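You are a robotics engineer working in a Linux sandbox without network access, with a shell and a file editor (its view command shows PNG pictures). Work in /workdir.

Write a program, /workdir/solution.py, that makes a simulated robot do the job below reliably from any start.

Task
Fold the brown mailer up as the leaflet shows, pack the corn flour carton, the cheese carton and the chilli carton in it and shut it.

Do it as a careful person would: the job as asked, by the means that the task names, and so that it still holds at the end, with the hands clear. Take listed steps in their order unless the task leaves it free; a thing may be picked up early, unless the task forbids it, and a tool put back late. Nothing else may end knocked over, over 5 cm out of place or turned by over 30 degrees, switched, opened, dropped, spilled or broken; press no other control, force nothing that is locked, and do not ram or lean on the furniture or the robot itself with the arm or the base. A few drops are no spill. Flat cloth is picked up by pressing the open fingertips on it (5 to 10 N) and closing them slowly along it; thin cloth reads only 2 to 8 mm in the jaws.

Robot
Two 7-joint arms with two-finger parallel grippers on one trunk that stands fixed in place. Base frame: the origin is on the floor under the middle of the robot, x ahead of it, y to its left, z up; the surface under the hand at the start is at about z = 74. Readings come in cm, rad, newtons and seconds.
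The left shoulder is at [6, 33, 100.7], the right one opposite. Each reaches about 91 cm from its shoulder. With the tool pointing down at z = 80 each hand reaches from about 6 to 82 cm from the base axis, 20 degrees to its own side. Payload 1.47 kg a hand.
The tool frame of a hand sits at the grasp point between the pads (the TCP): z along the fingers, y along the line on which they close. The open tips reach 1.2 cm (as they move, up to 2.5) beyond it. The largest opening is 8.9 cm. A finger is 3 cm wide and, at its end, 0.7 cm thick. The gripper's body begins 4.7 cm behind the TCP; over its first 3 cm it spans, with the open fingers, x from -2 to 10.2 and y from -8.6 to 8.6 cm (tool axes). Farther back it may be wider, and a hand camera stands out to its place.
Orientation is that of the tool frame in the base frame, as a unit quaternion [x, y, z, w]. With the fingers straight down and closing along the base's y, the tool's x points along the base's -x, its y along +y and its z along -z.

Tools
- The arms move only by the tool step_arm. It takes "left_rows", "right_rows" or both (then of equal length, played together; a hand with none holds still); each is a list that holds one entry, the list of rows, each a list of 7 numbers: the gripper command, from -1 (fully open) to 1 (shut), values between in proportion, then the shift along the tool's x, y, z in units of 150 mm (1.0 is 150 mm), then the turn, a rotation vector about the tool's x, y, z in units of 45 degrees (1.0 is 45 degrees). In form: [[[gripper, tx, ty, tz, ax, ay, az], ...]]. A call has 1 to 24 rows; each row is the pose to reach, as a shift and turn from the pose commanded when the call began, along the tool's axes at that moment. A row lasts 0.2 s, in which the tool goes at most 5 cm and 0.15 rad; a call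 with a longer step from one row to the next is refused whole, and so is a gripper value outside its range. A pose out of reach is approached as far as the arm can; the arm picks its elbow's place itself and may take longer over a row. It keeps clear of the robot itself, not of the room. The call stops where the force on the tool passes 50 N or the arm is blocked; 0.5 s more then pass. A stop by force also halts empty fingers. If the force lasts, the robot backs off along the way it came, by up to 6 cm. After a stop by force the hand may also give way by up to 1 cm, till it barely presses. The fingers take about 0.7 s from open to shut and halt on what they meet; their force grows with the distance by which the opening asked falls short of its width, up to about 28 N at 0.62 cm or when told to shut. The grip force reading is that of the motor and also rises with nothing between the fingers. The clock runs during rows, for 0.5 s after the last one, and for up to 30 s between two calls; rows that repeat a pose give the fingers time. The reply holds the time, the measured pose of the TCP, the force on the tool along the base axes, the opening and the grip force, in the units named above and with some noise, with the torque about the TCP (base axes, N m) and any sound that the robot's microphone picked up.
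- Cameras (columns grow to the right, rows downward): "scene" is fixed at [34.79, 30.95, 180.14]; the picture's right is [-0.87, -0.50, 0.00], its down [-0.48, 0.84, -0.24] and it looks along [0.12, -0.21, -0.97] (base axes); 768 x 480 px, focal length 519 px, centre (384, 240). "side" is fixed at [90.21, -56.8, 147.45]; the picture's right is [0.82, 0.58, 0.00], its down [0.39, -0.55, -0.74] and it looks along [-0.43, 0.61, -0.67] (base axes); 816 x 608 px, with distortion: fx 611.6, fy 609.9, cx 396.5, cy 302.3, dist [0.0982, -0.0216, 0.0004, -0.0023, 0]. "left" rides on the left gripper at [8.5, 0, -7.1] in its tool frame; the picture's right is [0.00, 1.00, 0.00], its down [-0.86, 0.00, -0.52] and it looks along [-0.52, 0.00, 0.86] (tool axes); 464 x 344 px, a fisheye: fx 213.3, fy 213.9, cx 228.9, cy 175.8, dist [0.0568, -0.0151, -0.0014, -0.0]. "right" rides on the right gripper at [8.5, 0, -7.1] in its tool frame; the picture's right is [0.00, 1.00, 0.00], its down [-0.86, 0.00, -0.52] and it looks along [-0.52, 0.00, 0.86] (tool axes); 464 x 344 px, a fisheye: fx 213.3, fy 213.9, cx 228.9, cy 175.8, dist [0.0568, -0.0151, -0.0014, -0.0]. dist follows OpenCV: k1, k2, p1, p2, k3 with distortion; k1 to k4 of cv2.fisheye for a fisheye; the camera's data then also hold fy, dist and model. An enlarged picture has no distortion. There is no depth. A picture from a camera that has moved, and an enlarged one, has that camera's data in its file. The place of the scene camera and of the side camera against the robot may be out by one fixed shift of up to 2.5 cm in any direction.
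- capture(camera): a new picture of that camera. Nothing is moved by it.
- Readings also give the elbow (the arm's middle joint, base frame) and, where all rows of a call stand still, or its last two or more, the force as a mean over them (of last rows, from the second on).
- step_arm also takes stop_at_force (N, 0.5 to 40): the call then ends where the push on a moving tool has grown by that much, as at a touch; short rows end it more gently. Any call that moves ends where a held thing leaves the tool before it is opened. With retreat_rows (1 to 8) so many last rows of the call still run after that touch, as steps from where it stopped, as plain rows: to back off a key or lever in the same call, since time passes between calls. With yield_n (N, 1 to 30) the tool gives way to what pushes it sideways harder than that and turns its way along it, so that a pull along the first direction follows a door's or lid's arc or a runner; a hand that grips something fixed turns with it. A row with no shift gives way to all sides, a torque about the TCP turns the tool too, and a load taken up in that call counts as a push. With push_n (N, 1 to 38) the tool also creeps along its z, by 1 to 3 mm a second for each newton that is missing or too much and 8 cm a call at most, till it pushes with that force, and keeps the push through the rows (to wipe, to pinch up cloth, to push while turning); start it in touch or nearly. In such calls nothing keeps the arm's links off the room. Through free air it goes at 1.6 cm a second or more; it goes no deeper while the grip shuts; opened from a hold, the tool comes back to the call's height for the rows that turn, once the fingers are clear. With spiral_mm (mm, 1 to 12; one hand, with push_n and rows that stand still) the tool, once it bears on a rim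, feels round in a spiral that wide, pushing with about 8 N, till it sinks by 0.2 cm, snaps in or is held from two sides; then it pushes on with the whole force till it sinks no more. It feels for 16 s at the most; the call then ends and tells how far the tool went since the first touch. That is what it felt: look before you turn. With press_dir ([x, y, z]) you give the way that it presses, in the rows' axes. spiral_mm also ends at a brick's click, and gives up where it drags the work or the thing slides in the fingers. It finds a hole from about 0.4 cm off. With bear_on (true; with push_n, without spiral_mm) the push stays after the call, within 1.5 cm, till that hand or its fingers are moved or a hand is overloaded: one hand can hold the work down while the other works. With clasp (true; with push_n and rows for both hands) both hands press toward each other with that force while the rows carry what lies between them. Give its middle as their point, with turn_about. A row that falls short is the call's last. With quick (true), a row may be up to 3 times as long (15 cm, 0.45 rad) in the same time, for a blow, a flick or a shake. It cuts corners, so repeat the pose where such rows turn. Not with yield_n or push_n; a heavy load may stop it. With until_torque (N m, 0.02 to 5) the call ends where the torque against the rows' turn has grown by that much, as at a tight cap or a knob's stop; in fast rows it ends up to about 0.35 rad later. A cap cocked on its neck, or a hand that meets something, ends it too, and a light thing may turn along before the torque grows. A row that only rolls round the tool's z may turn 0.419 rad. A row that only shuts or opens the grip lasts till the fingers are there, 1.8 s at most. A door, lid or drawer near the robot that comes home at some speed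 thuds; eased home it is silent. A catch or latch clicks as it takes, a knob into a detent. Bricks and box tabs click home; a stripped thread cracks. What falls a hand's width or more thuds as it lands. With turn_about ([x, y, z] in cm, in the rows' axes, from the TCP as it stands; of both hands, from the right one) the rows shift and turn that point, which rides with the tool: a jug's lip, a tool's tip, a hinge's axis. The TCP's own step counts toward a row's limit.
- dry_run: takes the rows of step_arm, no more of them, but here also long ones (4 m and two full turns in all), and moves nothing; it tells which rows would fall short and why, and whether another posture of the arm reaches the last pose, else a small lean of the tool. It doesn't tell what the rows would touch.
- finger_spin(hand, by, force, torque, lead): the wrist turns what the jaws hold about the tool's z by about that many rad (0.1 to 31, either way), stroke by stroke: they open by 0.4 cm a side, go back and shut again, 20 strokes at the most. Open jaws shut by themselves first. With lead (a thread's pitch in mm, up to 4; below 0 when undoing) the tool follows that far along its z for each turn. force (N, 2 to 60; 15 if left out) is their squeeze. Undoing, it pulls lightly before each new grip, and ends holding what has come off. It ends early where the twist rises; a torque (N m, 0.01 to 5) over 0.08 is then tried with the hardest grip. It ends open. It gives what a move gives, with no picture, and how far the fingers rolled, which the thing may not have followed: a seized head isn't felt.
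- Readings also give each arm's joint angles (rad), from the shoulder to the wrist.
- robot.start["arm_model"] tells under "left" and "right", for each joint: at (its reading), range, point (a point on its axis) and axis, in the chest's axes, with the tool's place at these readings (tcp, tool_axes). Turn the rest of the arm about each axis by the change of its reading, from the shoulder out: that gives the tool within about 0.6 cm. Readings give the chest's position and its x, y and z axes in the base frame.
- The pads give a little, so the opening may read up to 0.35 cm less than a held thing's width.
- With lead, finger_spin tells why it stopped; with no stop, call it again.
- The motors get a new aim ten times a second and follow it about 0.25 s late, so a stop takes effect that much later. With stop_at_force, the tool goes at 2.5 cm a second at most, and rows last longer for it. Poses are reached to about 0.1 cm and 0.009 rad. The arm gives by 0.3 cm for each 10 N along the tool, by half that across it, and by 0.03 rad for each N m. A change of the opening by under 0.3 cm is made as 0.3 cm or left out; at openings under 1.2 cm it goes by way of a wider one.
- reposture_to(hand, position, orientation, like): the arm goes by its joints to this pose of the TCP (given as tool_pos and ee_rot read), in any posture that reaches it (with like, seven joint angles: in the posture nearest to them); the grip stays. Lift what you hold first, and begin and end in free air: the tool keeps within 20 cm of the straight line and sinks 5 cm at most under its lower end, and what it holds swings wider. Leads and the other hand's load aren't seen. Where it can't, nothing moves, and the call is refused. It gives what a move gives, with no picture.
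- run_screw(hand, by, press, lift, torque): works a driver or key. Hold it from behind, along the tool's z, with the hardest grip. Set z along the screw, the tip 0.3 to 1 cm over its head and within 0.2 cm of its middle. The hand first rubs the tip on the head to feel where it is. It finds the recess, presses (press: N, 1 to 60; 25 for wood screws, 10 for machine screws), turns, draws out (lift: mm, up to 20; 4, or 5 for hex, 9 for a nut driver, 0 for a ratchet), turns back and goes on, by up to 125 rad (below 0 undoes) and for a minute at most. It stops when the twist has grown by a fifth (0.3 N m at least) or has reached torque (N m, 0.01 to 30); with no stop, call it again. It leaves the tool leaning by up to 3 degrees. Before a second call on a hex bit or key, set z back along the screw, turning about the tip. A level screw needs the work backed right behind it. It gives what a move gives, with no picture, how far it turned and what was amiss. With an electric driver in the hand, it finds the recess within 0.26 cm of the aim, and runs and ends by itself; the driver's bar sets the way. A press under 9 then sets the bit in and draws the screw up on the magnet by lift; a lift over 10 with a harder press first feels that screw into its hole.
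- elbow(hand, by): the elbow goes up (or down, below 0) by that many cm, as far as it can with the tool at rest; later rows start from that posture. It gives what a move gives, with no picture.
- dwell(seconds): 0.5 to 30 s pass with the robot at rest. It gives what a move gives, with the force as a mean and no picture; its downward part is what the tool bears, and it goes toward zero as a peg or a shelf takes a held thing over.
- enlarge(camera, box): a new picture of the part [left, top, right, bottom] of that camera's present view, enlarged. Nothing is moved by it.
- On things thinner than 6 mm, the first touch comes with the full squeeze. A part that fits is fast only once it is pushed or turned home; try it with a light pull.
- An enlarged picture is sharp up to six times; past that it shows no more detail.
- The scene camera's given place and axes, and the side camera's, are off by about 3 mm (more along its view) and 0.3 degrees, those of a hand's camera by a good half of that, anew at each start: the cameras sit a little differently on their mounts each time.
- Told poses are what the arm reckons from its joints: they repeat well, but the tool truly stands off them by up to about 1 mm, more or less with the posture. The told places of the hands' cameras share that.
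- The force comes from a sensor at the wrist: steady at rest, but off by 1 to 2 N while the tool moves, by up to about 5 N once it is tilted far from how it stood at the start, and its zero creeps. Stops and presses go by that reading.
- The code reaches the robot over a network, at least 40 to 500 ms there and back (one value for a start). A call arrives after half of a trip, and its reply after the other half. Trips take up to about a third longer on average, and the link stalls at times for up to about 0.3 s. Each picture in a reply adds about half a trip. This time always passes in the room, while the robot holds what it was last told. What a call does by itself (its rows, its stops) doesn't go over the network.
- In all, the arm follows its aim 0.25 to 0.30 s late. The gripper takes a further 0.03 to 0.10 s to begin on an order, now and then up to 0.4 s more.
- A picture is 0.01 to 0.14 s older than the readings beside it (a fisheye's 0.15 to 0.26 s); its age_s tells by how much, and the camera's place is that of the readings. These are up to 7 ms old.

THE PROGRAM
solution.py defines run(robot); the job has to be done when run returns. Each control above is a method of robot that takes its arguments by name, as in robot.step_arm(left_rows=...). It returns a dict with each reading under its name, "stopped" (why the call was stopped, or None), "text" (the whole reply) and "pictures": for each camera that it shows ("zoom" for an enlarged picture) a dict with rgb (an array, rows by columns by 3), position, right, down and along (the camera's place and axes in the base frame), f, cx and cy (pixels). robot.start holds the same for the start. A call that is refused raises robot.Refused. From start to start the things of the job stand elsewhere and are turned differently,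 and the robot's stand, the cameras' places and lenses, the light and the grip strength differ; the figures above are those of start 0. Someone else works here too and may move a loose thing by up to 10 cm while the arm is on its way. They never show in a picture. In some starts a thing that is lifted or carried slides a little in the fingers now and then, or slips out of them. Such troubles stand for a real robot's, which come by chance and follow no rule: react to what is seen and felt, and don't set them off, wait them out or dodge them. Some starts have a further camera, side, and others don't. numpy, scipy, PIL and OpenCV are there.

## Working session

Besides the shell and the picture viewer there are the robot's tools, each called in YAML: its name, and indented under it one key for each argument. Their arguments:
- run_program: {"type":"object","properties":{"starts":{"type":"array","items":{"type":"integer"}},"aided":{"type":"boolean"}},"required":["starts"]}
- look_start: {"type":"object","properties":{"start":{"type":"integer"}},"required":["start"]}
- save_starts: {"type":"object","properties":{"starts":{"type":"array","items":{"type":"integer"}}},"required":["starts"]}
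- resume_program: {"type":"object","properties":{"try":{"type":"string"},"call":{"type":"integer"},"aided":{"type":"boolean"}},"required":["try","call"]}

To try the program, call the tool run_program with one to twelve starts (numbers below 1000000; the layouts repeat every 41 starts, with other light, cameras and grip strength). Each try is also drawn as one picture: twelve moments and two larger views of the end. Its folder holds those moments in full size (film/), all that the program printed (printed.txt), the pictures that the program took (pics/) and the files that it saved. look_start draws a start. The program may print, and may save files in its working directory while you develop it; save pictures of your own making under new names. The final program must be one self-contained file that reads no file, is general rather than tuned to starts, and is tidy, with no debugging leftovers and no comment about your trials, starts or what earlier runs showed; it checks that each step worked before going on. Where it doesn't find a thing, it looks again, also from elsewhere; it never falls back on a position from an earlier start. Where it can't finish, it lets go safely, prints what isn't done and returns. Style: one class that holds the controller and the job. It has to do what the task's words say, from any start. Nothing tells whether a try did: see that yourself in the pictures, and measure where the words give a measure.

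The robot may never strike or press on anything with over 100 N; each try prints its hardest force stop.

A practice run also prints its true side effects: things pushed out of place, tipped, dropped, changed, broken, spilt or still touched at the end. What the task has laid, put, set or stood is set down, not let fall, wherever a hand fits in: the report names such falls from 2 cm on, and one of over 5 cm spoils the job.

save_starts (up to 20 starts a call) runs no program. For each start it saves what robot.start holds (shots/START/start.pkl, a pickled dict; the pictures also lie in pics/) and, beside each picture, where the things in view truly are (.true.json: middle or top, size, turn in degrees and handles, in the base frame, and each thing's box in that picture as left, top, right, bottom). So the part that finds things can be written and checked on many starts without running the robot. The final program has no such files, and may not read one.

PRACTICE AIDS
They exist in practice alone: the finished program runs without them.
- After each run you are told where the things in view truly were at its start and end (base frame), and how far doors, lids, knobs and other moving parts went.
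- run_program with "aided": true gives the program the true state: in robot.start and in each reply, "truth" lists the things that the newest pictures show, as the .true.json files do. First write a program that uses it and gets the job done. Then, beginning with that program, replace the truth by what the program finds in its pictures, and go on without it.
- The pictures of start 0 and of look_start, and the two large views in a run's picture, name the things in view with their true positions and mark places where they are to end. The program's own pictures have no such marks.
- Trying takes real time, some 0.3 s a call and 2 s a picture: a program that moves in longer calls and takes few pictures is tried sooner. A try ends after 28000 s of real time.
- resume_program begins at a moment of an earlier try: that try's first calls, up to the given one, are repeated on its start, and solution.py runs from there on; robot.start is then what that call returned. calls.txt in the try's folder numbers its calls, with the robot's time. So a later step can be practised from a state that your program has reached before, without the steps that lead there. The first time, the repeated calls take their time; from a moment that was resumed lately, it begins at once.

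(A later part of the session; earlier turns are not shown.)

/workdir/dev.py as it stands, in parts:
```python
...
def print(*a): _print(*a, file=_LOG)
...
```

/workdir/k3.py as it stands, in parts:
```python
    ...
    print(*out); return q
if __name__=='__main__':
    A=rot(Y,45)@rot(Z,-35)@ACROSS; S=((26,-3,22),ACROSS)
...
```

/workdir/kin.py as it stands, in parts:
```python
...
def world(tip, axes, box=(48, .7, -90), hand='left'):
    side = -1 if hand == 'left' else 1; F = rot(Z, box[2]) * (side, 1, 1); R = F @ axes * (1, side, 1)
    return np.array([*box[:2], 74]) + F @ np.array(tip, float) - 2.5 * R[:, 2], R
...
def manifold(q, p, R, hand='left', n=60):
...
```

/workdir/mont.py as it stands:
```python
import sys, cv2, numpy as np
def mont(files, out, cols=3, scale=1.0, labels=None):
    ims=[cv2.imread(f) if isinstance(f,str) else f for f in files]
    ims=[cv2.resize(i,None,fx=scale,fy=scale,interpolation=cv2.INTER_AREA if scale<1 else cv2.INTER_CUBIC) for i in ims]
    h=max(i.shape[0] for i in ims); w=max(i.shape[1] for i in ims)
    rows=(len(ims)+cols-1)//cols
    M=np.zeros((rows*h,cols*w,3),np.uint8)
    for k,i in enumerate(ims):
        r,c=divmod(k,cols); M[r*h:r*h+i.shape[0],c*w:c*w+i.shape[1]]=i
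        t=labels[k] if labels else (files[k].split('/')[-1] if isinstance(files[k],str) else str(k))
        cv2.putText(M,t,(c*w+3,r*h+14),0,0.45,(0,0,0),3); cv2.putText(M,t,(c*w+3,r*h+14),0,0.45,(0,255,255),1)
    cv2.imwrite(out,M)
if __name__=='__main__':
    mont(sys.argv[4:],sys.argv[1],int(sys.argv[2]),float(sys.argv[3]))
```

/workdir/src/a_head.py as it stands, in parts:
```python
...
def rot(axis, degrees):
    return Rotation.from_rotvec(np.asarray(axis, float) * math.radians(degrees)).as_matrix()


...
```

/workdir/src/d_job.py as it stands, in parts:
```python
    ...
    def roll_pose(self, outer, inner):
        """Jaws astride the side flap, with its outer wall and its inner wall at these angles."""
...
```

```bash
cd /workdir && ./sm.py 056 | cut -c1-330
```

```text
== 056_start1
<0@0> 
edge 20.25 [ 37.4 4. -62.3] {'corn flour': array([51.2, 34. , 16.5]), 'cheese': array([ 41.2, -23.8, -15. ]), 'chilli': array([ 30.5, -31.6, 166.2])}
<1@3> <2@36> HL <3@51> p7.3 p4.3 p0.1 <4@75> BW86 L7 BW36 FW28 <5@95> <6@115> FW72 BW71 <7@129> FW57 RFE88 BW53 FW75 RBE83 LFE91 LBE85 <8@157> 
#162 raise_side:913 l:[28. 0. 1.5] F[ 0. 1.3 -0.3] w0.0 ['ELBOW 67']
#164 raise_side:915 l:[22.3 0. 1.5] F[ 0.3 1.3 -0.5] w0.0 ['ELBOW 65']
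#167 raise_side:918 l:[27. -0. 14.] F[-0.3 1.2 -0.2] w0.0 ['ELBOW 66']
BW66 LOW43 <9@185> click#198 
#201 lock_side:965 l:[10.3 0.3 2.6] F[-1.9 -0.7 11.9] w6.12 r:[21.5 -2.7 18.4] F[-0.2 -0.1 0.5] w0.36 ['right hand out of reach, approached as far as the arm can: row 5 (row 5: joint 1, 7 at its', 'SHORT right
#202 untwist:224 l:[10.3 0.3 2.6] F[-1.9 -0.3 11.8] w6.12 r:[22.3 -3.5 23.1] F[-0.1 0.3 0.4] w0.0 ['right hand out of reach, approached as far as the arm can: row 2 (row 2: joint 1, 7 at its', 'SHORT right 18.
UNTWIST right [ 3.1 0.4 -2.8 2.5 0.1 0.9 -3.1] [ 1.1 -0.8 -0.7 2.2 -0.4 1.6 -2.6]
BW89 FW91 LOW28 RIW88 RWT91 HL <10@209> ROW90 
loc#213 err 0.0,0.3,1 sh0.72 L~-0 | M43.8,-2.8,-89 BW=88 FW=90 LFE=88 RBE=90 RFE=90 RIW=88 ROW=90 RWT=91
click#221 
UNTWIST left [ 2.8 0.5 -2.6 2.4 0.3 1.2 -3.1] [ 1.1 -0.8 -0.7 2.1 -0.4 1.6 -2.6]
LIW90 RBE90 <11@231> LOW90 LWT89 corn -2.25 true(-2.4,0.1,z75.3,0) corn -5.5 true(-5.8,0.2,z75.3,-1) <12@257> chee 2.0 true(2.1,0.3,z75.2,0) 
#276 slide_aside:642 r:[-2.3 -0.2 1.5] F[-0.3 0.2 0.7] w0.0 ['in row 2 (right hand): the force on the tool passed its limit at 50 N (the readings are from after the']
chee 2.0 true(2.1,0.3,z75.2,0) chee 2.0 true(2.1,0.3,z75.2,0) <13@288> chil None true(23.9,0.3,z74.9,0) chil None true(23.9,0.4,z74.9,0) chil None true(23.9,0.3,z74.9,0) chil None true(23.7,0.3,z74.9,0) 
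FAILED RuntimeError('the chilli carton could not be laid in the box')
[fail #378] M43.8,-2.9,-89 LBE=90 LFE=90 LIW=91 LOW=90 LWT=89 RBE=90 RFE=90 RIW=89 ROW=90 RWT=91
== 056_start13
<0@0> 
edge 30.0 [ 54.7 17.9 119.6] {'corn flour': array([ 52.7, 45.5, 135. ]), 'cheese': array([ 48.9, -28.3, -101.3]), 'chilli': array([ 62.2, -14.6, 53.9])}
<1@3> <2@36> HL HL HL 
loc#65 err 0.0,-0.2,0 sh0.77  | M53.8,4.5,175
HL HL HL HL <3@105> 
UNTWIST right [-2.3 0.5 2.5 2.4 -0.3 1.2 -2.7] [ 1.1 -0.8 -0.7 2.2 -0.4 1.6 -2.6]
p6.4 p0.2 p-0.1 BW6 p6.6 p7.9 p3.4 p-0.3 <4@155> BW84 L8 BW35 FW28 <5@173> <6@178> FW70 BW69 <7@191> FW56 RFE86 BW52 FW75 RBE80 LFE88 LBE84 <8@221> BW64 LOW42 ROW42 <9@248> 
#261 lock_side:960 r:[10.3 0.2 1.6] F[-0.5 -0.1 4.1] w1.36 ['in row 2 (right hand): the force on the tool passed its limit at 70 N (the readings are from after the']
FAILED RuntimeError('stopped in row 2 (right hand): the force on the tool passed its limit at 70 N (the readings are from after the stop); the commanded pose is now the measured one')
[fail #263] M46.2,-3.0,-89 LBE=85 LFE=88 LOW=41 RBE=90 RFE=90 RIW=109 ROW=90 RWT=69
== 056_start3
<0@0> 
UNTWIST right [-1. -0.6 0.8 2.3 0.5 1.4 2.7] [ 1.1 -0.8 -0.7 2.2 -0.4 1.6 -2.6]
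edge 30.0 [ 42.4 -6.5 -106.8] {'corn flour': array([60. , 26. , 55.8]), 'cheese': array([ 47.6, -34.7, -83.2]), 'chilli': array([ 62.6, -45.5, 8.1])}
<1@5> <2@27> <3@41> p6.2 p4.4 p-0.6 <4@66> HL BW82 L8 BW34 FW28 <5@86> <6@91> FW69 BW69 <7@104> FW55 RFE84 BW52 FW75 RBE81 LFE88 LBE84 <8@134> BW66 LOW42 ROW42 <9@161> click#174 
#177 lock_side:965 l:[10.5 0.2 4.9] F[ 0.7 -4.5 12.1] w5.84 r:[25. -3. 21.3] F[-0.2 -1.1 0.9] w0.0 ['right hand out of reach, approached as far as the arm can: row 6 (row 6: joint 1, 7 at its']
#178 untwist:224 l:[10.5 0.2 4.9] F[ 0.6 -4. 11.8] w5.84 r:[25.5 -5.7 32.2] F[-0.3 -0.3 0.3] w0.0 ['right hand out of reach, approached as far as the arm can: row 4 (row 4: joint 1, 7 at its', 'SHORT right 9.1
UNTWIST right [ 3.1 0.4 -3. 2.4 0.1 1.1 -3.1] [ 1.1 -0.8 -0.7 2.1 -0.4 1.6 -2.6]
BW88 FW91 L-4 RIW89 HL <10@184> RFE90 ROW90 RWT90 RBE90 click#195 
#200 untwist:224 l:[30.7 -6.9 34.7] F[ 0.4 -1. 1.1] w0.0 ['left hand out of reach, approached as far as the arm can: row 5 (row 5: joint 1, 7 at its ', 'SHORT left 7.1cm 1deg j[ 3.1 0.5 -3. 2.1 0.1 1.5 -3.1]']
UNTWIST left [ 2.7 0.3 -2.5 2.3 0.2 1.2 -3.1] [ 1.1 -0.8 -0.7 2.2 -0.4 1.6 -2.6]
LIW86 <11@206> LBE90 LOW90 LWT94 corn -2.5 true(-2.6,0.4,z75.3,0) corn -5.75 true(-4.7,0.4,z75.3,-2) <12@233> chee 2.5 true(2.9,0.1,z75.2,0) chee 2.5 true(2.9,0.1,z75.2,0) chee 2.5 true(2.9,0.1,z75.2,0) <13@263> chil None true(24.4,0.1,z74.9,0) chil None true(24.5,0.0,z74.9,0) chil None true(24.5,-0.1,z74.9,0) chil None true(24.
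FAILED RuntimeError('the chilli carton could not be laid in the box')
[fail #354] M46.5,-2.4,-91 LBE=90 LFE=90 LIW=86 LOW=90 LWT=94 RFE=90 RIW=89 ROW=90 RWT=90
== 056_start5
<0@0> 
edge 39.5 [ 50.2 -0.1 -90.5] {'corn flour': array([ 54.6, 45.4, -29.5]), 'cheese': array([ 57.5, -39.1, -88.3]), 'chilli': array([ 67.6, -29.7, -9.1])}
<1@3> <2@14> <3@22> p7.3 p3.7 p0.1 <4@45> BW85 L8 BW35 FW28 <5@64> <6@70> FW70 BW70 <7@85> FW57 RFE89 BW52 FW75 RBE83 LFE90 LBE83 <8@116> BW65 LOW42 ROW43 <9@146> HL click#160 BW87 FW91 LOW34 RIW86 <10@168> ROW90 RWT93 RBE90 click#179 LIW86 <11@189> corn -2.5 true(-2.7,0.1,z75.3,-1) corn -5.75 true(-5.4,0.1,z75.3,-1) <12@217> LB
FAILED RuntimeError('the chilli carton could not be laid in the box')
[fail #344] M51.4,-1.9,-88 LBE=90 LFE=90 LIW=86 LOW=90 LWT=93 RBE=90 RFE=90 RIW=86 ROW=90 RWT=93
```

```bash
cd /workdir && f() { sed -n "/#$2 /,/#$3 /p" runs/$1/full.txt | sed -E "s/ +/ /g; s/right hand out of reach, approached as far as the arm can/OOR/g" | cut -c1-210; }; echo; f 056_start13 249 262; echo; f 056_start1 153 162; echo;  f 056_start3 217 229; grep -E "loc#2[0-3]" runs/056_start3/log.txt | cut -c1-90
```

```text
 #249 start_roll:941 r:[21.3 0. 5.3] F[-0.1 0. 0.2] w0.0 | r63[ 1.6 -1. -1.8 2.4 -0.3 0.7 -2.5]
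 #250 start_roll:942 r:[11.4 -0. 11.2] F[ 0.6 -0.2 0.1] w0.0 | r61[ 1.7 -1.1 -1.6 2.5 -0.5 0.6 -2.7]
 #251 start_roll:943 r:[8.6 0. 7.2] F[0.3 0.2 2.9] w5.95 | r60[ 1.9 -1.1 -1.8 2.5 -0.6 0.5 -2.7]
 #252 let_go_front:890 l:[ 5.7 -7. 2.9] F[ 0.2 -0.1 -0.1] w4.0 | l16[ 1.7 0.2 -0.8 2.5 1.5 0.2 -2.1]
 #253 let_go_front:891 l:[ 8.7 -7. 11.9] F[0.2 0.5 0.5] w4.0 | l35[ 1.2 -0.3 -0.6 2.7 -0.1 0.2 -0.9]
 #254 clamp_ears:948 l:[10.7 0. 6.8] F[ 0.5 0.1 -0.1] w8.88 | l20[ 1.2 0.2 -0.6 2.2 0.2 0.7 -1.1]
 #255 clamp_ears:949 l:[10.6 0.2 5.4] F[ 0.6 -1.3 8.1] w9.07 | l19[ 1.1 0.3 -0.6 2.2 0.2 0.7 -1.2]
 #256 clamp_ears:950 l:[10.4 0.4 4.9] F[-0.3 0.3 11.5] w5.8 | l19[ 1.1 0.3 -0.6 2.2 0.2 0.7 -1.2]
 #257 lock_side:955 l:[10.4 0.4 4.9] F[ 0.7 -1.1 10.8] w5.8 r:[9.5 0. 1.2] F[-2.2 -0.5 0.1] w3.0 | r39[ 2.5 -0.5 -2.1 2.3 -0.7 0.6 -2.3]
 #258 lock_side:957 l:[10.4 0.4 4.9] F[ 0.4 -0.5 10.3] w5.8 r:[9.9 0.3 1.9] F[-1.6 -0.3 0.5] w2.2 | r32[ 2.8 -0.3 -2.3 2.5 -1.4 0.3 -1.4]
 #259 lock_side:958 l:[10.4 0.4 4.9] F[-1.5 -0.3 9.4] w5.76 r:[10.5 0.3 1.9] F[-5. -0.2 -0.1] w0.92 | r32[ 2.7 -0.3 -2.3 2.5 -1.4 0.3 -1.4]
 #260 lock_side:959 l:[10.4 0.4 4.9] F[-1.1 -0.6 9.1] w5.76 r:[10.3 0.3 1.9] F[ 2.4 -9.4 30.9] w0.92 | r32[ 2.7 -0.3 -2.3 2.5 -1.5 0.3 -1.4]
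 #261 lock_side:960 r:[10.3 0.2 1.6] F[-0.5 -0.1 4.1] w1.36 ['in row 2 (right hand): the force on the tool passed its limit at 70 N (the readings are from after the'] | r32[ 2.7 -0.3 -2.3 2.5 -1.5 0.3 -1.4]
 #264 let_go:1112 l:[10.4 0.4 5. ] F[0.8 0.1 4.8] w6.76 r:[10.3 0.2 1.6] F[-0.6 -0.5 4.5] w1.36 | l19[ 1.1 0.3 -0.6 2.2 0.2 0.7 -1.2]
 #265 let_go:1113 l:[10.5 0.3 13. ] F[ 0.6 0.2 -0.4] w6.57 r:[10.3 0.2 1.6] F[-1.1 -0.3 4.7] w1.36 | l24[ 1.1 0.1 -0.6 2.1 0.1 0.9 -1.1]
 #266 let_go:1112 r:[10.3 0.2 1.6] F[-0.9 0.1 1.4] w2.37 | r32[ 2.7 -0.3 -2.3 2.5 -1.5 0.3 -1.4]
 #267 let_go:1113 r:[10.4 -3. 8.9] F[-0.6 0. -0.3] w2.41 | r25[ 2.9 0.2 -2.4 2.7 -0.3 0.2 -2.3]

 #153 fold_ear:837 l:[14.1 11.1 0.2] F[ 5.3 -1.2 8.8] w0.0 r:[ 6.1 -7.1 2.9] F[-0.7 -1. 7. ] w0.32 | l61[ 2. -1.4 -1.9 2.1 -0.8 0.5 -2.7]
 #154 fold_ear:838 l:[6.4 6.8 3.3] F[-0. 0.4 1.1] w0.0 r:[ 6.1 -7.1 2.9] F[0.2 0.6 4.2] w0.28 | l35[ 2.8 -0.7 -2.4 2.6 -0.2 -0.7 -2.1]
 #155 fold_ear:839 l:[17. 5.2 9.5] F[-0. 0.9 -0.6] w0.0 | l58[ 1.9 -1. -1.6 2.4 -0.8 0.7 -2.3]
 #156 fold_ears:854 l:[26. -3. 22.] F[-0.1 0.4 -0.2] w0.0 | l54[ 1.5 -0.8 -0.9 2.4 -0.6 1.4 -2.2]
 #158 right_back_wall:866 l:[11.2 15.4 5.8] F[ 0.4 1.8 -0.3] w0.0 | l53[ 2.3 -1.1 -2. 2. -0.1 0.5 -1.5]
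 #159 right_back_wall:867 l:[11.2 6.3 10.1] F[ 2. 2.2 -0.6] w0.0 | l54[ 2. -0.9 -1.8 2.4 -0. 0.4 -1.4]
 #160 right_back_wall:868 l:[21.2 11.5 15.1] F[ 0.2 1.2 -0.5] w0.0 | l59[ 1.8 -0.9 -1.7 2.2 -0. 0.7 -1.5]
 #161 right_back_wall:869 l:[26. -3. 22.] F[-0. 0.3 -0.2] w0.0 | l55[ 1.5 -0.8 -0.9 2.3 -0.6 1.4 -2.2]
 #162 raise_side:913 l:[28. 0. 1.5] F[ 0. 1.3 -0.3] w0.0 ['ELBOW 67'] | l67[ 1.5 -1.2 -1.9 2.5 -0.8 0.7 -2.3]

 #217 lay_in:614 l:[21. -0.6 3.9] F[ 0.4 -1.2 0.6] w4.97 | l27[ 0.7 0.1 -0.3 2.5 -0.1 0.4 -2.7]
 #218 lay_in:616 l:[ 2.3 -0.6 8.5] F[ 0.4 -1.4 0.4] w4.97 | l20[ 0.9 0.3 -0.2 2.1 -0.1 0.7 -2.3]
 #219 lay_in:618 l:[ 2.3 -0.6 2.1] F[ 0.2 -0.9 0.5] w4.97 | l17[ 0.9 0.4 -0.1 2.1 -0.1 0.5 -2.3]
 #220 lay_in:619 l:[ 2.4 -0.6 1.1] F[ 0.2 -0.9 0.7] w4.97 | l16[ 0.9 0.4 -0.1 2.1 -0.1 0.5 -2.3]
 #221 lay_in:624 l:[ 2.4 -0.6 1.1] F[ 0.2 -1. 1.3] w5.63 | l16[ 0.9 0.4 -0.1 2.1 -0.1 0.5 -2.3]
 #222 find_in_box:629 l:[ 2.4 -0. 13. ] F[ 0.1 -0.9 1.1] w0.0 | l22[ 0.9 0.2 -0.1 2.1 -0.1 0.8 -2.4]
 #224 slide_aside:641 l:[-2. -0.2 3. ] F[ 0.3 -1. 1.1] w0.0 | l15[ 0.9 0.5 -0.1 2. -0.1 0.6 -2.3]
 #225 slide_aside:642 l:[-2. -0.2 1.3] F[ 0.4 -1. 1.2] w0.0 | l14[ 0.9 0.5 -0.1 2. -0.1 0.6 -2.3]
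 #226 slide_aside:643 l:[ 1.8 -0.2 1.3] F[ 0.2 -1.3 1.2] w0.0 | l16[ 0.9 0.4 -0.1 2.1 -0.1 0.5 -2.3]
 #227 slide_aside:644 l:[ 1.3 -0.7 4.2] F[ 0.4 -1.1 1. ] w0.0 | l18[ 0.9 0.4 -0.1 2.1 -0.1 0.6 -2.3]
 #228 find_in_box:629 l:[ 1.3 0. 13. ] F[ 0.3 -0.9 1.2] w0.0 | l22[ 0.8 0.2 -0.1 2. -0.1 0.8 -2.3]
 #230 pack:592 r:[14. -1.6 15.1] F[ 0.1 -0.9 1.2] w0.0 | r63[ 1.5 -1.1 -1.5 2.5 -0.4 0.7 -2.7]
 #231 pack:594 l:[26. -3. 22.] F[ 0.3 -0.9 1.3] w0.0 | l36[ 0.7 -0.3 -0.4 2.3 -0.1 1.2 -2.8]
 #232 REPOSTURE left [ 0.7 -0.3 -0.4 2.3 -0.1 1.2 -2.8] -> [ 1.3 -0.5 -0.9 2.3 -0.4 1.2 -2.6]
 #233 pack:594 r:[26. -3. 22.] F[ 0.2 -0.6 0.4] w0.0 | r52[ 1.3 -0.7 -1. 2.3 -0.6 1.3 -2.5]
 #234 pick:505 r:[35.6 1.2 14.7] F[ 0.5 -0.5 0.5] w7.49 | r52[ 1.1 -0.6 -1.2 2.4 -0.8 1. -2.4]
 #236 pick:514 r:[35.6 1.2 3.2] F[ 0.2 -1.1 1.1] w7.49 | r50[ 1.6 -0.5 -1.8 2.5 -0.9 0.6 -2.2]
 #237 pick:516 r:[35.6 1.2 0.7] F[ 0.2 -0.2 0.7] w7.49 | r51[ 1.7 -0.5 -1.9 2.5 -1. 0.5 -2.2]
 #238 pick:517 r:[35.6 1.2 0.7] F[ 0.2 -0.3 0.9] w5.08 | r51[ 1.7 -0.5 -1.9 2.5 -1. 0.5 -2.2]
 #239 pick:518 r:[35.6 1.2 0.7] F[-0. 0.1 0.9] w4.48 | r51[ 1.7 -0.5 -1.9 2.5 -1. 0.5 -2.2]
 #240 pack:584 r:[35.5 1.2 4. ] F[ 0.1 -0.3 0.3] w4.48 | r49[ 1.5 -0.4 -1.7 2.5 -0.9 0.6 -2.3]
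 #242 steady_box:603 l:[10. -1.5 8. ] F[ 0.4 -0.5 1.7] w0.0 | l55[ 2. -1. -1.8 2.5 -0.4 0.4 -2.7]
 #243 steady_box:604 l:[10.1 -1.5 7.1] F[ 0.3 -0.6 1.5] w0.0 | l55[ 2. -1. -1.8 2.5 -0.4 0.3 -2.7]
 #244 lay_in:614 r:[21. -0.6 3.9] F[-0.1 0.2 0.3] w4.48 | r45[ 1.8 -0.4 -1.7 2.5 -0.9 0.6 -2.2]
 #245 lay_in:616 r:[ 2.3 -0.6 8.5] F[-0.1 -0.2 0. ] w4.48 | r35[ 2.6 -0.4 -1.9 2.2 -0.7 0.8 -2. ]
 #246 lay_in:618 r:[ 2.3 -0.6 2.1] F[-0.1 -0.4 0.1] w4.48 | r34[ 2.8 -0.6 -2.1 2.2 -0.9 0.7 -1.8]
 #247 lay_in:619 r:[ 2.4 -0.5 1.1] F[ 0.4 -1.4 3.1] w4.48 | r34[ 2.8 -0.6 -2.1 2.2 -1. 0.7 -1.8]
 #248 lay_in:624 r:[ 2.4 -0.5 1.1] F[ 0.2 -0.4 0.4] w5.11 | r34[ 2.8 -0.6 -2.1 2.2 -1. 0.7 -1.8]
 #249 find_in_box:629 r:[ 2.4 -0. 13. ] F[-0.2 -0.6 0.9] w0.0 | r35[ 2.4 -0.4 -1.7 2.2 -0.6 0.9 -2. ]
 #251 slide_aside:641 r:[-1.7 -0.2 3. ] F[-0.4 -0.7 0.4] w0.0 | r32[ 2.9 -0.6 -2.1 2.1 -0.9 0.8 -1.8]
 #252 slide_aside:642 r:[-1.7 -0.2 1.5] F[ 0.1 -0.5 1. ] w0.0 | r33[ 2.9 -0.7 -2.1 2.1 -1. 0.8 -1.7]
 #253 slide_aside:644 r:[-2.2 -0.7 4.5] F[-0.1 -0.6 0.8] w0.0 | r33[ 2.8 -0.6 -2. 2.1 -1. 0.8 -1.8]
 #254 find_in_box:629 r:[-2.2 0. 13. ] F[ 0.3 -0.4 0.6] w0.0 | r35[ 2.7 -0.5 -1.8 2. -0.8 1. -1.9]
 #256 slide_aside:641 r:[-1.7 -0.2 3. ] F[-0.1 -0.6 1. ] w0.0 | r33[ 2.8 -0.7 -2.1 2.1 -1. 0.8 -1.7]
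 #257 slide_aside:642 r:[-1.8 -0.3 1.5] F[ 0. -0.4 1.2] w0.0 | r33[ 2.9 -0.7 -2.1 2.1 -1. 0.8 -1.7]
 #258 slide_aside:644 r:[-2.3 -0.8 4.5] F[-0.2 -0.2 0.3] w0.0 | r33[ 2.8 -0.6 -2. 2.1 -1. 0.8 -1.7]
 #259 find_in_box:629 r:[-2.3 -0. 13. ] F[ 0.2 -0.6 0.6] w0.0 | r35[ 2.7 -0.5 -1.8 2. -0.8 1. -1.9]
 #261 pack:592 l:[14.1 -1.5 15.1] F[ 0.3 -1. 1.4] w0.0 | l59[ 1.7 -1. -1.5 2.5 -0.4 0.6 -2.7]
 #262 pack:594 l:[26. -3. 22.] F[ 0.6 -1. 1.3] w0.0 | l49[ 1.4 -0.6 -1. 2.2 -0.5 1.3 -2.5]
 #263 pack:594 r:[26. -3. 22.] F[-0.2 -0.3 0.5] w0.0 | r57[ 1.5 -0.9 -1. 2.3 -0.7 1.4 -2.4]
 #264 pick:505 r:[42.5 16.1 14.7] F[-0.1 -0.3 0.6] w6.96 | r62[ 1.8 -1. -1.6 1.8 -1. 1.3 -2.9]
 #266 pick:514 r:[42.1 16. 3.2] F[-0.4 -0.7 1. ] w6.96 | r63[ 1.9 -1.1 -1.8 1.9 -1.2 1.1 -2.8]
 #267 pick:516 r:[42.1 16. 0.7] F[ 0.3 -0.3 0.7] w6.96 | r63[ 1.9 -1.1 -1.9 1.9 -1.3 1. -2.8]
 #268 pick:517 r:[42.1 16. 0.7] F[ 0.4 -0.5 1. ] w4.55 | r63[ 1.9 -1.1 -1.9 1.9 -1.3 1. -2.8]
 #269 pick:518 r:[42.1 16. 0.7] F[ 0.2 -0.3 1.3] w3.95 | r63[ 1.9 -1.1 -1.9 1.9 -1.3 1. -2.8]
 #270 pack:584 r:[42.1 15.9 3.9] F[ 0.3 -0.6 0.1] w3.95 | r63[ 1.9 -1.1 -1.8 1.9 -1.2 1.1 -2.8]
 #272 steady_box:603 l:[10.1 -1.5 8. ] F[ 0.9 -0.5 1.5] w0.0 | l55[ 2. -1. -1.8 2.5 -0.4 0.4 -2.7]
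 #273 steady_box:604 l:[10. -1.5 7.1] F[ 0.6 -0.7 1.5] w0.0 | l55[ 2. -1. -1.8 2.5 -0.4 0.3 -2.7]
 #274 lay_in:614 r:[21. -0.6 3.9] F[ 0.2 -0.5 0.3] w3.95 | r56[ 1.8 -0.9 -1.6 2.5 -1.3 1. -2. ]
 #275 lay_in:616 r:[ 0.3 -0.6 8.5] F[-0.2 -0.3 -0.2] w3.95 | r40[ 2.5 -0.8 -1.7 2.1 -1.1 1.1 -1.7]
 #276 lay_in:618 r:[ 0.4 -0.6 2.7] F[ 0. -0.5 0.5] w3.95 | r39[ 2.6 -0.9 -1.9 2.2 -1.2 1. -1.7]
 #277 lay_in:619 r:[ 0.4 -0.6 2.6] F[ 0.2 -0.2 3.5] w3.95 | r39[ 2.6 -0.9 -1.9 2.2 -1.2 1. -1.7]
 #278 lay_in:621 r:[24. -0.6 2.5] F[ 0. -0.7 0.2] w3.95 | r57[ 1.7 -0.9 -1.6 2.5 -1.3 0.9 -2.1]
 #279 lay_in:622 r:[24. -0.7 1.3] F[ 0. -0.8 0.2] w3.95 | r57[ 1.8 -0.9 -1.7 2.5 -1.4 0.9 -2. ]
 #280 lay_in:624 r:[24. -0.7 1.3] F[ 0.1 -0.8 0.7] w4.65 | r57[ 1.8 -0.9 -1.7 2.5 -1.4 0.9 -2. ]
 #281 find_in_box:629 r:[24. 0. 13.] F[-0.1 -0.6 0.7] w0.0 | r58[ 1.6 -0.9 -1.3 2.5 -1. 1.1 -2.2]
 #283 pack:592 l:[14.1 -1.5 15.1] F[ 0.3 -0.7 1.6] w0.0 | l59[ 1.7 -1. -1.5 2.5 -0.4 0.6 -2.7]
 #284 pack:594 l:[26. -3. 22.] F[ 0.4 -1. 1.2] w0.0 | l49[ 1.4 -0.6 -1. 2.3 -0.5 1.3 -2.5]
 #285 pack:594 r:[26. -3. 22.] F[-0.2 -1.1 1.2] w0.0 | r59[ 1.5 -0.9 -1. 2.3 -0.8 1.5 -2.3]
 #286 REPOSTURE right [ 1.5 -0.9 -1. 2.3 -0.8 1.5 -2.3] -> [ 1.2 -0.6 -0.9 2.3 -0.5 1.3 -2.6]
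 #287 pick:505 r:[24. -1.5 14.7] F[-0.2 -0.9 0.9] w7.0 | r47[ 1.2 -0.5 -0.9 2.5 -0.6 0.9 -2.5]
 #289 pick:514 r:[24.1 -0.6 3.2] F[ 0.5 -0.9 0.5] w7.0 | r36[ 1.9 -0.1 -1.8 2.6 -0.4 0.4 -2.7]
 #290 pick:516 r:[24.1 -0.6 0.7] F[-0.3 -0.8 0.6] w7.0 | r38[ 2.2 -0.2 -2.1 2.6 -0.7 0.3 -2.5]
 #291 pick:517 r:[24.1 -0.6 0.7] F[-0.2 -0.8 0.4] w4.58 | r38[ 2.2 -0.2 -2.1 2.6 -0.7 0.3 -2.5]
 #292 pick:518 r:[24.1 -0.6 0.7] F[-0.1 -0.9 0.5] w3.95 | r38[ 2.2 -0.2 -2.1 2.6 -0.7 0.3 -2.5]
 #293 pack:584 r:[24.1 -0.7 3.9] F[ 1. -0.7 0.9] w3.95 | r35[ 1.7 -0.1 -1.6 2.6 -0.3 0.4 -2.7]
 #295 steady_box:603 l:[10.1 -1.5 8. ] F[ 0.5 -1. 1.3] w0.0 | l55[ 2. -1. -1.8 2.5 -0.4 0.4 -2.7]
 #296 steady_box:604 l:[10. -1.5 7.1] F[ 0.5 -0.6 1.4] w0.0 | l55[ 2. -1. -1.8 2.5 -0.4 0.3 -2.7]
 #297 lay_in:614 r:[21. -0.6 3.9] F[ 0.2 -0.9 -0.1] w3.95 | r35[ 1.9 -0.1 -1.7 2.6 -0.4 0.4 -2.6]
 #298 lay_in:616 r:[ 0.3 -0.6 8.5] F[-0.2 -0.4 0.7] w3.95 | r16[ 1.7 0.3 -1. 2.2 0.3 0.7 -2.7]
 #299 lay_in:618 r:[ 0.2 -0.7 2.7] F[ 0.1 -0.6 0.4] w3.95 | r11[ 1.5 0.5 -0.8 2.2 0.5 0.5 -2.8]
 #300 lay_in:619 r:[ 0.3 -0.7 2.6] F[-0.3 -1. 4.2] w3.95 | r11[ 1.5 0.5 -0.8 2.2 0.5 0.5 -2.8]
 #301 lay_in:621 r:[24. -0.6 2.5] F[-0.2 -0.9 0.3] w3.95 | r38[ 2. -0.2 -1.9 2.6 -0.6 0.4 -2.5]
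 #302 lay_in:622 r:[24. -0.7 1.3] F[ 0.4 -1. 0.5] w3.95 | r39[ 2.1 -0.2 -2. 2.6 -0.7 0.4 -2.5]
 #303 lay_in:624 r:[24. -0.7 1.3] F[ 0.3 -1. 1. ] w4.65 | r39[ 2.1 -0.2 -2. 2.6 -0.7 0.4 -2.5]
 #304 find_in_box:629 r:[24. -0. 13.] F[-0.1 -0.9 0.7] w0.0 | r46[ 1.3 -0.5 -1.1 2.5 -0.6 0.8 -2.5]
 #306 pack:592 l:[14. -1.5 15.1] F[ 0.4 -0.9 1.6] w0.0 | l59[ 1.7 -1. -1.5 2.5 -0.4 0.6 -2.7]
 #307 pack:594 l:[26. -3. 22.] F[ 0.5 -1.2 1.6] w0.0 | l49[ 1.4 -0.6 -1. 2.2 -0.5 1.3 -2.5]
 #308 pack:594 r:[26. -3. 22.] F[ 0.1 -0.5 0.5] w0.0 | r50[ 1.2 -0.6 -0.9 2.3 -0.5 1.3 -2.6]
 #309 pick:505 r:[24. -1.5 14.7] F[ 0.4 -0.7 0.4] w7.0 | r48[ 1.2 -0.6 -1. 2.5 -0.6 0.9 -2.5]
 #311 pick:514 r:[24.1 -0.6 3.2] F[ 0.3 -0.8 0.9] w7.0 | r39[ 1.8 -0.2 -1.7 2.6 -0.6 0.4 -2.5]
 #312 pick:516 r:[24.1 -0.6 0.7] F[-0.1 -0.3 1.4] w7.0 | r40[ 2.1 -0.3 -2.1 2.6 -0.7 0.4 -2.4]
 #313 pick:517 r:[24.1 -0.6 0.7] F[ 0.4 -0.9 1. ] w4.58 | r40[ 2.1 -0.3 -2.1 2.6 -0.7 0.4 -2.4]
 #314 pick:518 r:[24.1 -0.6 0.7] F[ 0.3 -0.8 1.2] w3.95 | r40[ 2.1 -0.3 -2.1 2.6 -0.7 0.4 -2.4]
 #315 pack:584 r:[24.1 -0.6 3.9] F[ 0.3 -1.1 0.4] w3.95 | r38[ 1.7 -0.2 -1.6 2.6 -0.5 0.4 -2.6]
 #317 steady_box:603 l:[10.1 -1.5 8. ] F[ 0.7 -0.6 1.5] w0.0 | l55[ 2. -1. -1.8 2.5 -0.4 0.4 -2.7]
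 #318 steady_box:604 l:[10. -1.5 7.2] F[ 0.4 -0.7 1.5] w0.0 | l55[ 2. -1. -1.8 2.5 -0.4 0.3 -2.7]
 #319 lay_in:614 r:[21. -0.6 3.9] F[ 0.4 -1. 0.4] w3.95 | r36[ 1.9 -0.2 -1.7 2.6 -0.5 0.4 -2.5]
 #320 lay_in:616 r:[ 0.3 -0.6 8.5] F[ 0.5 -0.9 0.5] w3.95 | r15[ 1.7 0.4 -1. 2.2 0.3 0.7 -2.7]
 #321 lay_in:618 r:[ 0.3 -0.6 2.7] F[ 0.3 -0.3 0.4] w3.95 | r11[ 1.5 0.5 -0.8 2.2 0.5 0.6 -2.8]
 #322 lay_in:619 r:[ 0.2 -0.5 2.7] F[ 0.6 -1. 3.7] w3.95 | r11[ 1.5 0.5 -0.8 2.2 0.5 0.5 -2.8]
 #323 lay_in:621 r:[24. -0.6 2.5] F[-0.1 -0.6 0.4] w3.95 | r38[ 2. -0.2 -1.9 2.6 -0.6 0.4 -2.5]
 #324 lay_in:622 r:[24. -0.7 1.4] F[ 0.1 -0.6 0.5] w3.95 | r39[ 2.1 -0.2 -2. 2.6 -0.7 0.4 -2.5]
 #325 lay_in:624 r:[24. -0.7 1.4] F[ 0. -0.6 1. ] w4.65 | r39[ 2.1 -0.2 -2. 2.6 -0.7 0.4 -2.5]
 #326 find_in_box:629 r:[24. -0. 13.] F[ 0. -0.9 0.8] w0.0 | r46[ 1.3 -0.5 -1.1 2.5 -0.6 0.8 -2.5]
 #328 pack:592 l:[14. -1.5 15.1] F[ 0.5 -0.6 1.3] w0.0 | l59[ 1.7 -1. -1.5 2.5 -0.4 0.6 -2.7]
 #329 pack:594 l:[26. -3. 22.] F[ 0.4 -0.9 1.2] w0.0 | l49[ 1.4 -0.6 -1. 2.2 -0.5 1.3 -2.5]
 #330 pack:594 r:[26. -3. 22.] F[ 0. -0.8 0.5] w0.0 | r50[ 1.2 -0.6 -0.9 2.3 -0.5 1.3 -2.6]
 #331 pick:505 r:[24. -1.5 14.7] F[ 0.2 -0.4 0.9] w7.0 | r48[ 1.2 -0.5 -1. 2.5 -0.6 0.9 -2.5]
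 #333 pick:514 r:[24.1 -0.7 3.2] F[ 0.2 -0.8 1. ] w7.0 | r39[ 1.8 -0.2 -1.7 2.6 -0.6 0.4 -2.6]
 #334 pick:516 r:[24.1 -0.7 0.7] F[ 0. -0.6 0.7] w7.0 | r39[ 2.1 -0.3 -2.1 2.6 -0.7 0.3 -2.4]
 #335 pick:517 r:[24.1 -0.7 0.7] F[ 0. -0.7 0.7] w4.58 | r39[ 2.1 -0.3 -2.1 2.6 -0.7 0.3 -2.4]
 #336 pick:518 r:[24.1 -0.7 0.7] F[ 0.2 -0.7 0.7] w3.95 | r39[ 2.1 -0.3 -2.1 2.6 -0.7 0.3 -2.4]
 #337 pack:584 r:[24.1 -0.7 3.9] F[ 0.1 -0.7 0.3] w3.95 | r38[ 1.7 -0.2 -1.6 2.6 -0.5 0.4 -2.6]
 #339 steady_box:603 l:[10. -1.5 8. ] F[ 0.7 -0.6 1.7] w0.0 | l55[ 2. -1. -1.8 2.5 -0.4 0.4 -2.7]
 #340 steady_box:604 l:[10.1 -1.5 7.1] F[ 0.5 -0.9 1.3] w0.0 | l55[ 2. -1. -1.8 2.5 -0.4 0.3 -2.7]
 #341 lay_in:614 r:[21. -0.6 3.9] F[-0.1 -0.5 0.1] w3.95 | r37[ 1.9 -0.2 -1.7 2.6 -0.5 0.4 -2.5]
 #342 lay_in:616 r:[ 0.3 -0.6 8.5] F[-0.1 -0.8 0. ] w3.95 | r31[ 2.8 -0.4 -2.1 2.2 -0.6 0.8 -2. ]
 #343 lay_in:618 r:[ 0.2 -0.5 2.8] F[-0.2 -1.1 0.2] w3.95 | r32[ 2.8 -0.6 -2.1 2.2 -0.9 0.7 -1.8]
 #344 lay_in:619 r:[ 0.2 -0.5 2.6] F[-0.7 -0.1 3.6] w3.95 | r32[ 2.8 -0.6 -2.1 2.2 -0.9 0.7 -1.8]
 #345 lay_in:621 r:[24. -0.6 2.5] F[ 0.6 -0.9 -0.2] w3.95 | r44[ 1.9 -0.4 -1.8 2.6 -0.9 0.5 -2.3]
 #346 lay_in:622 r:[24. -0.6 1.5] F[-0.1 -0.5 0.4] w3.95 | r44[ 1.9 -0.4 -1.9 2.6 -0.9 0.5 -2.3]
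 #347 lay_in:624 r:[24. -0.6 1.5] F[-0.2 -0.5 0.7] w4.65 | r44[ 1.9 -0.4 -1.9 2.6 -0.9 0.5 -2.3]
 #348 find_in_box:629 r:[24. -0. 13.] F[ 0.1 -0.5 1. ] w0.0 | r49[ 1.4 -0.6 -1.2 2.5 -0.7 0.9 -2.4]
 #350 pack:592 l:[14.1 -1.5 15.1] F[ 0.2 -0.9 1.3] w0.0 | l59[ 1.7 -1. -1.5 2.5 -0.4 0.6 -2.7]
 #351 pack:594 l:[26. -3. 22.] F[ 0.3 -1. 1.1] w0.0 | l49[ 1.4 -0.6 -1. 2.2 -0.5 1.3 -2.5]
 #352 pack:594 r:[26. -3. 22.] F[ 0.2 -0.8 0.4] w0.0 | r52[ 1.3 -0.7 -1. 2.3 -0.6 1.3 -2.5]
 #355 let_go:1112 l:[26. -3. 22.1] F[ 0.2 -1.2 1.3] w1.01 | l49[ 1.4 -0.6 -1. 2.2 -0.5 1.3 -2.5]
 #356 let_go:1113 l:[26. -3. 30.1] F[ 0.3 -1.2 1.3] w1.01 | l49[ 1.4 -0.6 -0.9 2. -0.4 1.5 -2.5]
 #357 let_go:1112 r:[26.1 -3. 22. ] F[ 0.3 -0.8 0.7] w1.01 | r52[ 1.3 -0.7 -1. 2.3 -0.6 1.3 -2.5]
 #358 let_go:1113 r:[26.1 -3. 30. ] F[-0.2 -1. 0.6] w1.01 | r52[ 1.3 -0.7 -0.9 2.1 -0.5 1.5 -2.6]
  loc#203 err -0.1,-0.4,0 sh0.93 L~-5 | M46.4,-3.4,-91 BW=89 FW=90 LFE=90 LIW=86 RBE=90 RF
  loc#214 err -0.1,0.1,0 sh0.97 L~-2 | M46.4,-3.4,-91 LBE=90 LOW=90 LWT=94 RBE=90 RFE=90 R
```

```bash
cd /workdir && cat > k6.py <<'E'
import io,contextlib,re
with contextlib.redirect_stdout(io.StringIO()):
    from k5 import *
def show(tag,q,ways,box):
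    f=io.StringIO()
    with contextlib.redirect_stdout(f): go(q,ways,box)
    t=re.sub(r' +',' ',f.getvalue()).strip(); t=re.sub(r'\[ ?(\S+ \S+ \S+) [^]]*\]',r'[\1]',t); print(tag,t)
if __name__=='__main__':
  for box in ((44,-3,-90),(44,3,-90),(51,-3,-90)):
    for q in ([2.9,-.4,-2.3,2.4,-1.4,.5,-1.4],[3,-.3,-2.5,2.4,-1.3,.3,-1.4]):
        P=((10.4,.3,1.2),T)
        show('old',q,[P,((10.4,-2,10),T),S],box)
        show('new',q,[P,((10.4,-1.5,9),ACROSS),S],box)
        show('new2',q,[P,((10.4,-1.5,9),ACROSS),((26,-3,14),rot(Y,20)@ACROSS),S],box)
E
python3 k6.py; ls runs/056_start3/pics | sed -n '60,66p'
```

```text
old 30/30[2.9 -0.4 -2.3] 24/30[2.9 0.2 -2.2] 30/30[3.1 0.4 -2.9]
new 30/30[2.9 -0.4 -2.3] 35/35[2.4 -0.4 -1.8] 53/53[1.5 -0.7 -1.]
new2 30/30[2.9 -0.4 -2.3] 35/35[2.4 -0.4 -1.8] 58/58[1.3 -0.9 -1.2] 51/58[1.4 -0.7 -0.9]
old 27/29[3.1 -0.3 -2.5] 25/27[3.1 0.1 -2.4] 31/31[3.2 0.4 -3.]
new 27/29[3.1 -0.3 -2.5] 30/30[2.7 -0.2 -2.] 23/29[2.6 0.5 -2.5]
new2 27/29[3.1 -0.3 -2.5] 30/30[2.7 -0.2 -2.] 26/30[2.6 0.4 -2.5] 21/25[2.5 0.5 -2.4]
old 31/31[2.8 -0.2 -2.3] 26/31[3.1 0.3 -2.5] 33/33[3.2 0.4 -3.1]
new 31/31[2.8 -0.2 -2.3] 27/31[2.4 0. -1.9] 22/26[2.5 0.5 -2.5]
new2 31/31[2.8 -0.2 -2.3] 27/31[2.4 0. -1.9] 27/27[2.5 0.3 -2.6] 21/27[2.4 0.6 -2.5]
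old 30/30[3. -0.2 -2.6] 27/29[3.2 0.3 -2.6] 34/34[3.3 0.4 -3.2]
new 30/30[3. -0.2 -2.6] 28/29[2.8 0. -2.3] 26/27[2.7 0.5 -2.7]
new2 30/30[3. -0.2 -2.6] 28/29[2.8 0. -2.3] 30/30[2.7 0.3 -2.8] 25/29[2.7 0.5 -2.6]
old 32/32[2.9 -0.5 -2.4] 30/32[2.6 -0.2 -2.1] 27/29[2.5 0.2 -2.4]
new 32/32[2.9 -0.5 -2.4] 37/37[2.6 -0.6 -2.] 47/47[1.6 -0.5 -1.2]
new2 32/32[2.9 -0.5 -2.4] 37/37[2.6 -0.6 -2.] 54/54[1.6 -0.7 -1.4] 46/54[1.6 -0.5 -1.2]
old 29/29[3.1 -0.4 -2.5] 28/29[2.9 -0.1 -2.3] 29/29[2.8 0.2 -2.6]
new 29/29[3.1 -0.4 -2.5] 34/34[2.7 -0.5 -2.1] 24/34[2.3 0.3 -2.1]
new2 29/29[3.1 -0.4 -2.5] 34/34[2.7 -0.5 -2.1] 46/46[1.5 -0.4 -1.4] 40/46[1.4 -0.3 -1.1]
185_left.png
188_right.json
188_right.png
197_right.json
197_right.png
220_right.json
220_right.png
```

```bash
cd /workdir && cat > k7.py <<'E'
from k6 import *
for box in ((44,-3,-90),(44,3,-90),(51,-3,-90)):
    p,R=world(*roll_pose(90,60),box); M=manifold([2.1,-.9,-1.8,2.5,-.2,.3,-2.8],p,R,n=25)
    z0=None
    for q in M[::4]:
        e=fk(q)[2][3]
        if q[1]<-.5 and e[2]>104:
            show(f'{box[:2]} elbow y{e[1]:.0f} z{e[2]:.0f}',q,[roll_pose(90,60),roll_pose(90,160),((10.4,.3,1.2),T),((10.4,-1.5,9),ACROSS),S],box)
E
python3 k7.py; grep -h "left_elbow\|right_elbow" runs/056_start5/calls.txt | head -2
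```

```text
(44, -3) elbow y58 z106 60/60[2. -1.4 -1.8] 45/60[2.4 -1. -1.8] 39/45[2.5 -0.7 -1.9] 45/45[2.4 -0.8 -1.6] 58/58[1.7 -1. -1.]
(44, -3) elbow y56 z111 58/58[2. -1.2 -1.8] 40/57[2.5 -0.7 -2.] 32/40[2.7 -0.4 -2.1] 39/39[2.4 -0.5 -1.7] 55/55[1.6 -0.8 -1.]
(44, -3) elbow y54 z115 55/55[2. -1. -1.8] 36/54[2.7 -0.5 -2.1] 28/35[3. -0.3 -2.4] 31/31[2.6 -0.2 -2.] 21/31[2.6 0.5 -2.4]
(44, -3) elbow y51 z118 52/52[2.1 -0.9 -1.8] 32/52[2.8 -0.4 -2.3] 26/32[3.3 -0.3 -2.7] 28/28[3. -0.1 -2.3] 27/28[2.9 0.4 -2.6]
(44, -3) elbow y49 z120 50/50[2.1 -0.8 -1.8] 30/49[3. -0.4 -2.4] 24/29[3.5 -0.2 -2.9] 27/27[3.2 -0.1 -2.6] 29/29[3.1 0.4 -2.8]
(44, -3) elbow y47 z122 47/47[2.1 -0.7 -1.8] 28/46[3.1 -0.3 -2.5] 24/28[3.6 -0.2 -3.] 26/26[3.3 -0.1 -2.7] 31/31[3.2 0.4 -3.]
(44, -3) elbow y44 z124 44/44[2.2 -0.6 -1.8] 27/43[3.2 -0.3 -2.6] 23/27[3.7 -0.2 -3.1] 26/26[3.4 -0.1 -2.8] 32/32[3.3 0.4 -3.]
(44, 3) elbow y60 z109 63/63[1.8 -1.3 -1.8] 47/62[2.3 -0.8 -1.9] 38/46[2.4 -0.5 -1.9] 45/45[2.1 -0.6 -1.5] 59/59[1.4 -0.9 -1.]
(44, 3) elbow y57 z114 60/60[1.8 -1.1 -1.8] 40/60[2.4 -0.5 -2.] 32/40[2.7 -0.2 -2.3] 26/31[2.3 0.1 -1.8] 21/25[2.5 0.5 -2.5]
(44, 3) elbow y55 z117 57/57[1.8 -0.9 -1.8] 36/57[2.6 -0.4 -2.1] 29/36[3. -0.2 -2.6] 28/29[2.8 0. -2.3] 26/27[2.8 0.5 -2.7]
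(44, 3) elbow y52 z120 54/54[1.9 -0.8 -1.7] 33/54[2.7 -0.3 -2.3] 28/33[3.2 -0.2 -2.8] 28/28[3. 0. -2.6] 29/29[2.9 0.4 -2.9]
(44, 3) elbow y50 z123 51/51[1.9 -0.7 -1.7] 31/50[2.8 -0.3 -2.4] 27/31[3.3 -0.2 -2.9] 28/28[3.2 0. -2.7] 31/31[3.1 0.4 -3.]
(44, 3) elbow y46 z125 47/47[1.9 -0.6 -1.7] 31/46[2.9 -0.3 -2.5] 27/30[3.4 -0.2 -3.] 28/28[3.3 0. -2.8] 32/32[3.1 0.4 -3.]
(51, -3) elbow y55 z108 58/58[2.1 -1.3 -1.8] 42/57[2.6 -0.9 -2.] 36/42[2.7 -0.6 -2.1] 40/40[2.5 -0.7 -1.8] 52/52[1.8 -0.7 -1.2]
(51, -3) elbow y53 z113 55/55[2.2 -1.1 -1.9] 37/54[2.7 -0.7 -2.2] 30/37[3. -0.5 -2.5] 35/35[2.7 -0.5 -2.1] 44/44[1.5 -0.4 -1.2]
(51, -3) elbow y50 z116 52/52[2.2 -1. -1.9] 33/51[2.9 -0.6 -2.4] 27/33[3.3 -0.4 -2.8] 31/31[2.9 -0.4 -2.3] 28/31[2.6 0.2 -2.4]
(51, -3) elbow y48 z119 49/49[2.2 -0.8 -1.9] 30/48[3. -0.5 -2.5] 24/30[3.5 -0.4 -3.] 28/28[3.1 -0.3 -2.6] 30/30[2.9 0.2 -2.7]
(51, -3) elbow y45 z121 46/46[2.3 -0.7 -2.] 28/45[3.2 -0.5 -2.7] 22/28[3.7 -0.4 -3.2] 27/27[3.3 -0.3 -2.8] 31/31[3.1 0.1 -2.9]
(51, -3) elbow y42 z123 42/42[2.4 -0.6 -2.1] 27/41[3.3 -0.5 -2.8] 21/27[3.8 -0.4 -3.3] 26/26[3.4 -0.3 -2.9] 32/32[3.3 0.1 -3.]
```

```bash
cd /workdir && cat runs/056_start3/pics/220_right.json | head -c 600; echo; ls runs/056_start3/pics | tr '\n' ' ' | tail -c 700; echo; grep -n "capture" runs/056_start3/calls.txt | sed -n '30,36p' | cut -c1-120; cat tv1.py | head -30
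```

```text
{"position": [34.53, -29.42, 105.62], "right": [0.0039, 1.0, -0.0027], "down": [0.8556, -0.0021, 0.5177], "along": [0.5177, -0.0044, -0.8556], "f": 213.3, "cx": 228.9, "cy": 175.8, "fy": 213.9, "dist": [0.0568, -0.0151, -0.0014, -0.0], "model": "fisheye", "age_s": 0.205}
_left.json 227_left.png 243_left.json 243_left.png 249_left.json 249_left.png 255_right.json 255_right.png 265_left.json 265_left.png 271_left.json 271_left.png 277_right.json 277_right.png 284_left.json 284_left.png 293_right.json 293_right.png 299_right.json 299_right.png 304_right.json 304_right.png 309_right.json 309_right.png 315_left.json 315_left.png 327_right.json 327_right.png 333_right.json 333_right.png 340_left.json 340_left.png 351_right.json 351_right.png 357_right.json 357_right.png 363_left.json 363_left.png 375_right.json 375_right.png 380_right.json 380_right.png 386_left.json 386_left.png 398_right.json 398_right.png 402_scene.json 402_scene.png 403_side.json 403_side.png 
185:185 431.4 s capture
188:188 440.5 s capture
203:203 471.1 s capture
208:208 479.6 s capture
214:214 487.8 s capture
223:223 507.0 s capture
229:229 514.4 s capture
import pickle,json,glob,time,sys
exec(open('src/a_head.py').read()+"    def sync(s,h): pass\n"+open('src/c_vision.py').read())
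from mont import mont
class Fake:
    def __init__(s,st): s.start=st
    def capture(s,camera): return s.start
def overlay(s,view,faces,pose,img,col):
    for f in faces.values(): cv2.polylines(img,[np.int32(s.project(view,s.placed(f[1],pose))*2*8+4)],True,col,1,cv2.LINE_AA,3)
if __name__=='__main__':
  ims=[]
  for n in range(20):
    st=pickle.load(open(f'shots/{n}/start.pkl','rb')); T={}
    for f in glob.glob(f'shots/{n}/pics/*.true.json'):
        for t in json.load(open(f))['things']: T[t['name']]=t
    s=MailerPacker(Fake(st)); views=[s.view(h) for h in s.HANDS]; t0=time.time()
    F=s.mailer_faces(s.angles)
    p,sc=s.search(F,'card',views,(48,4,0),(22,26,180),(2,2,6))
    q,sh=s.fit(lambda a:F,p,(3,3,8),'card',views)
    t=T['brown mailer']; err=lambda q,t,per:f"{q[0]-t['centre'][0]:5.2f} {q[1]-t['centre'][1]:5.2f} {wrap(q[2]-t['yaw'],per):5.1f}"
    out=f"{n:2d} edge {s.find_edge(views):.1f} M {err(q,t,360)} {sc:.2f} {sh:.2f}"
    I=[cv2.resize(v['rgb'][:,:,::-1],None,fx=2,fy=2) for v in views]
    for v,i in zip(views,I): overlay(s,v,F,q,i,(0,255,0))
    for name in s.CARTONS:
        F=s.carton_faces(name); p,sc=s.search(F,name,views,(52,0,0),(32,58,80),(2,2,20)); q,sh=s.fit(lambda a:F,p,(3,3,20),name,views,(8,6,4,3))
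        out+=f" | {err(q,T[name+' carton'],180)} {sc:.2f} {sh:.2f}"
        for v,i in zip(views,I): overlay(s,v,F,q,i,(255,0,255))
    print(out,f'{time.time()-t0:.1f}s'); ims+=I
  mont(ims[4:8],'v/a.png',2,1)
```

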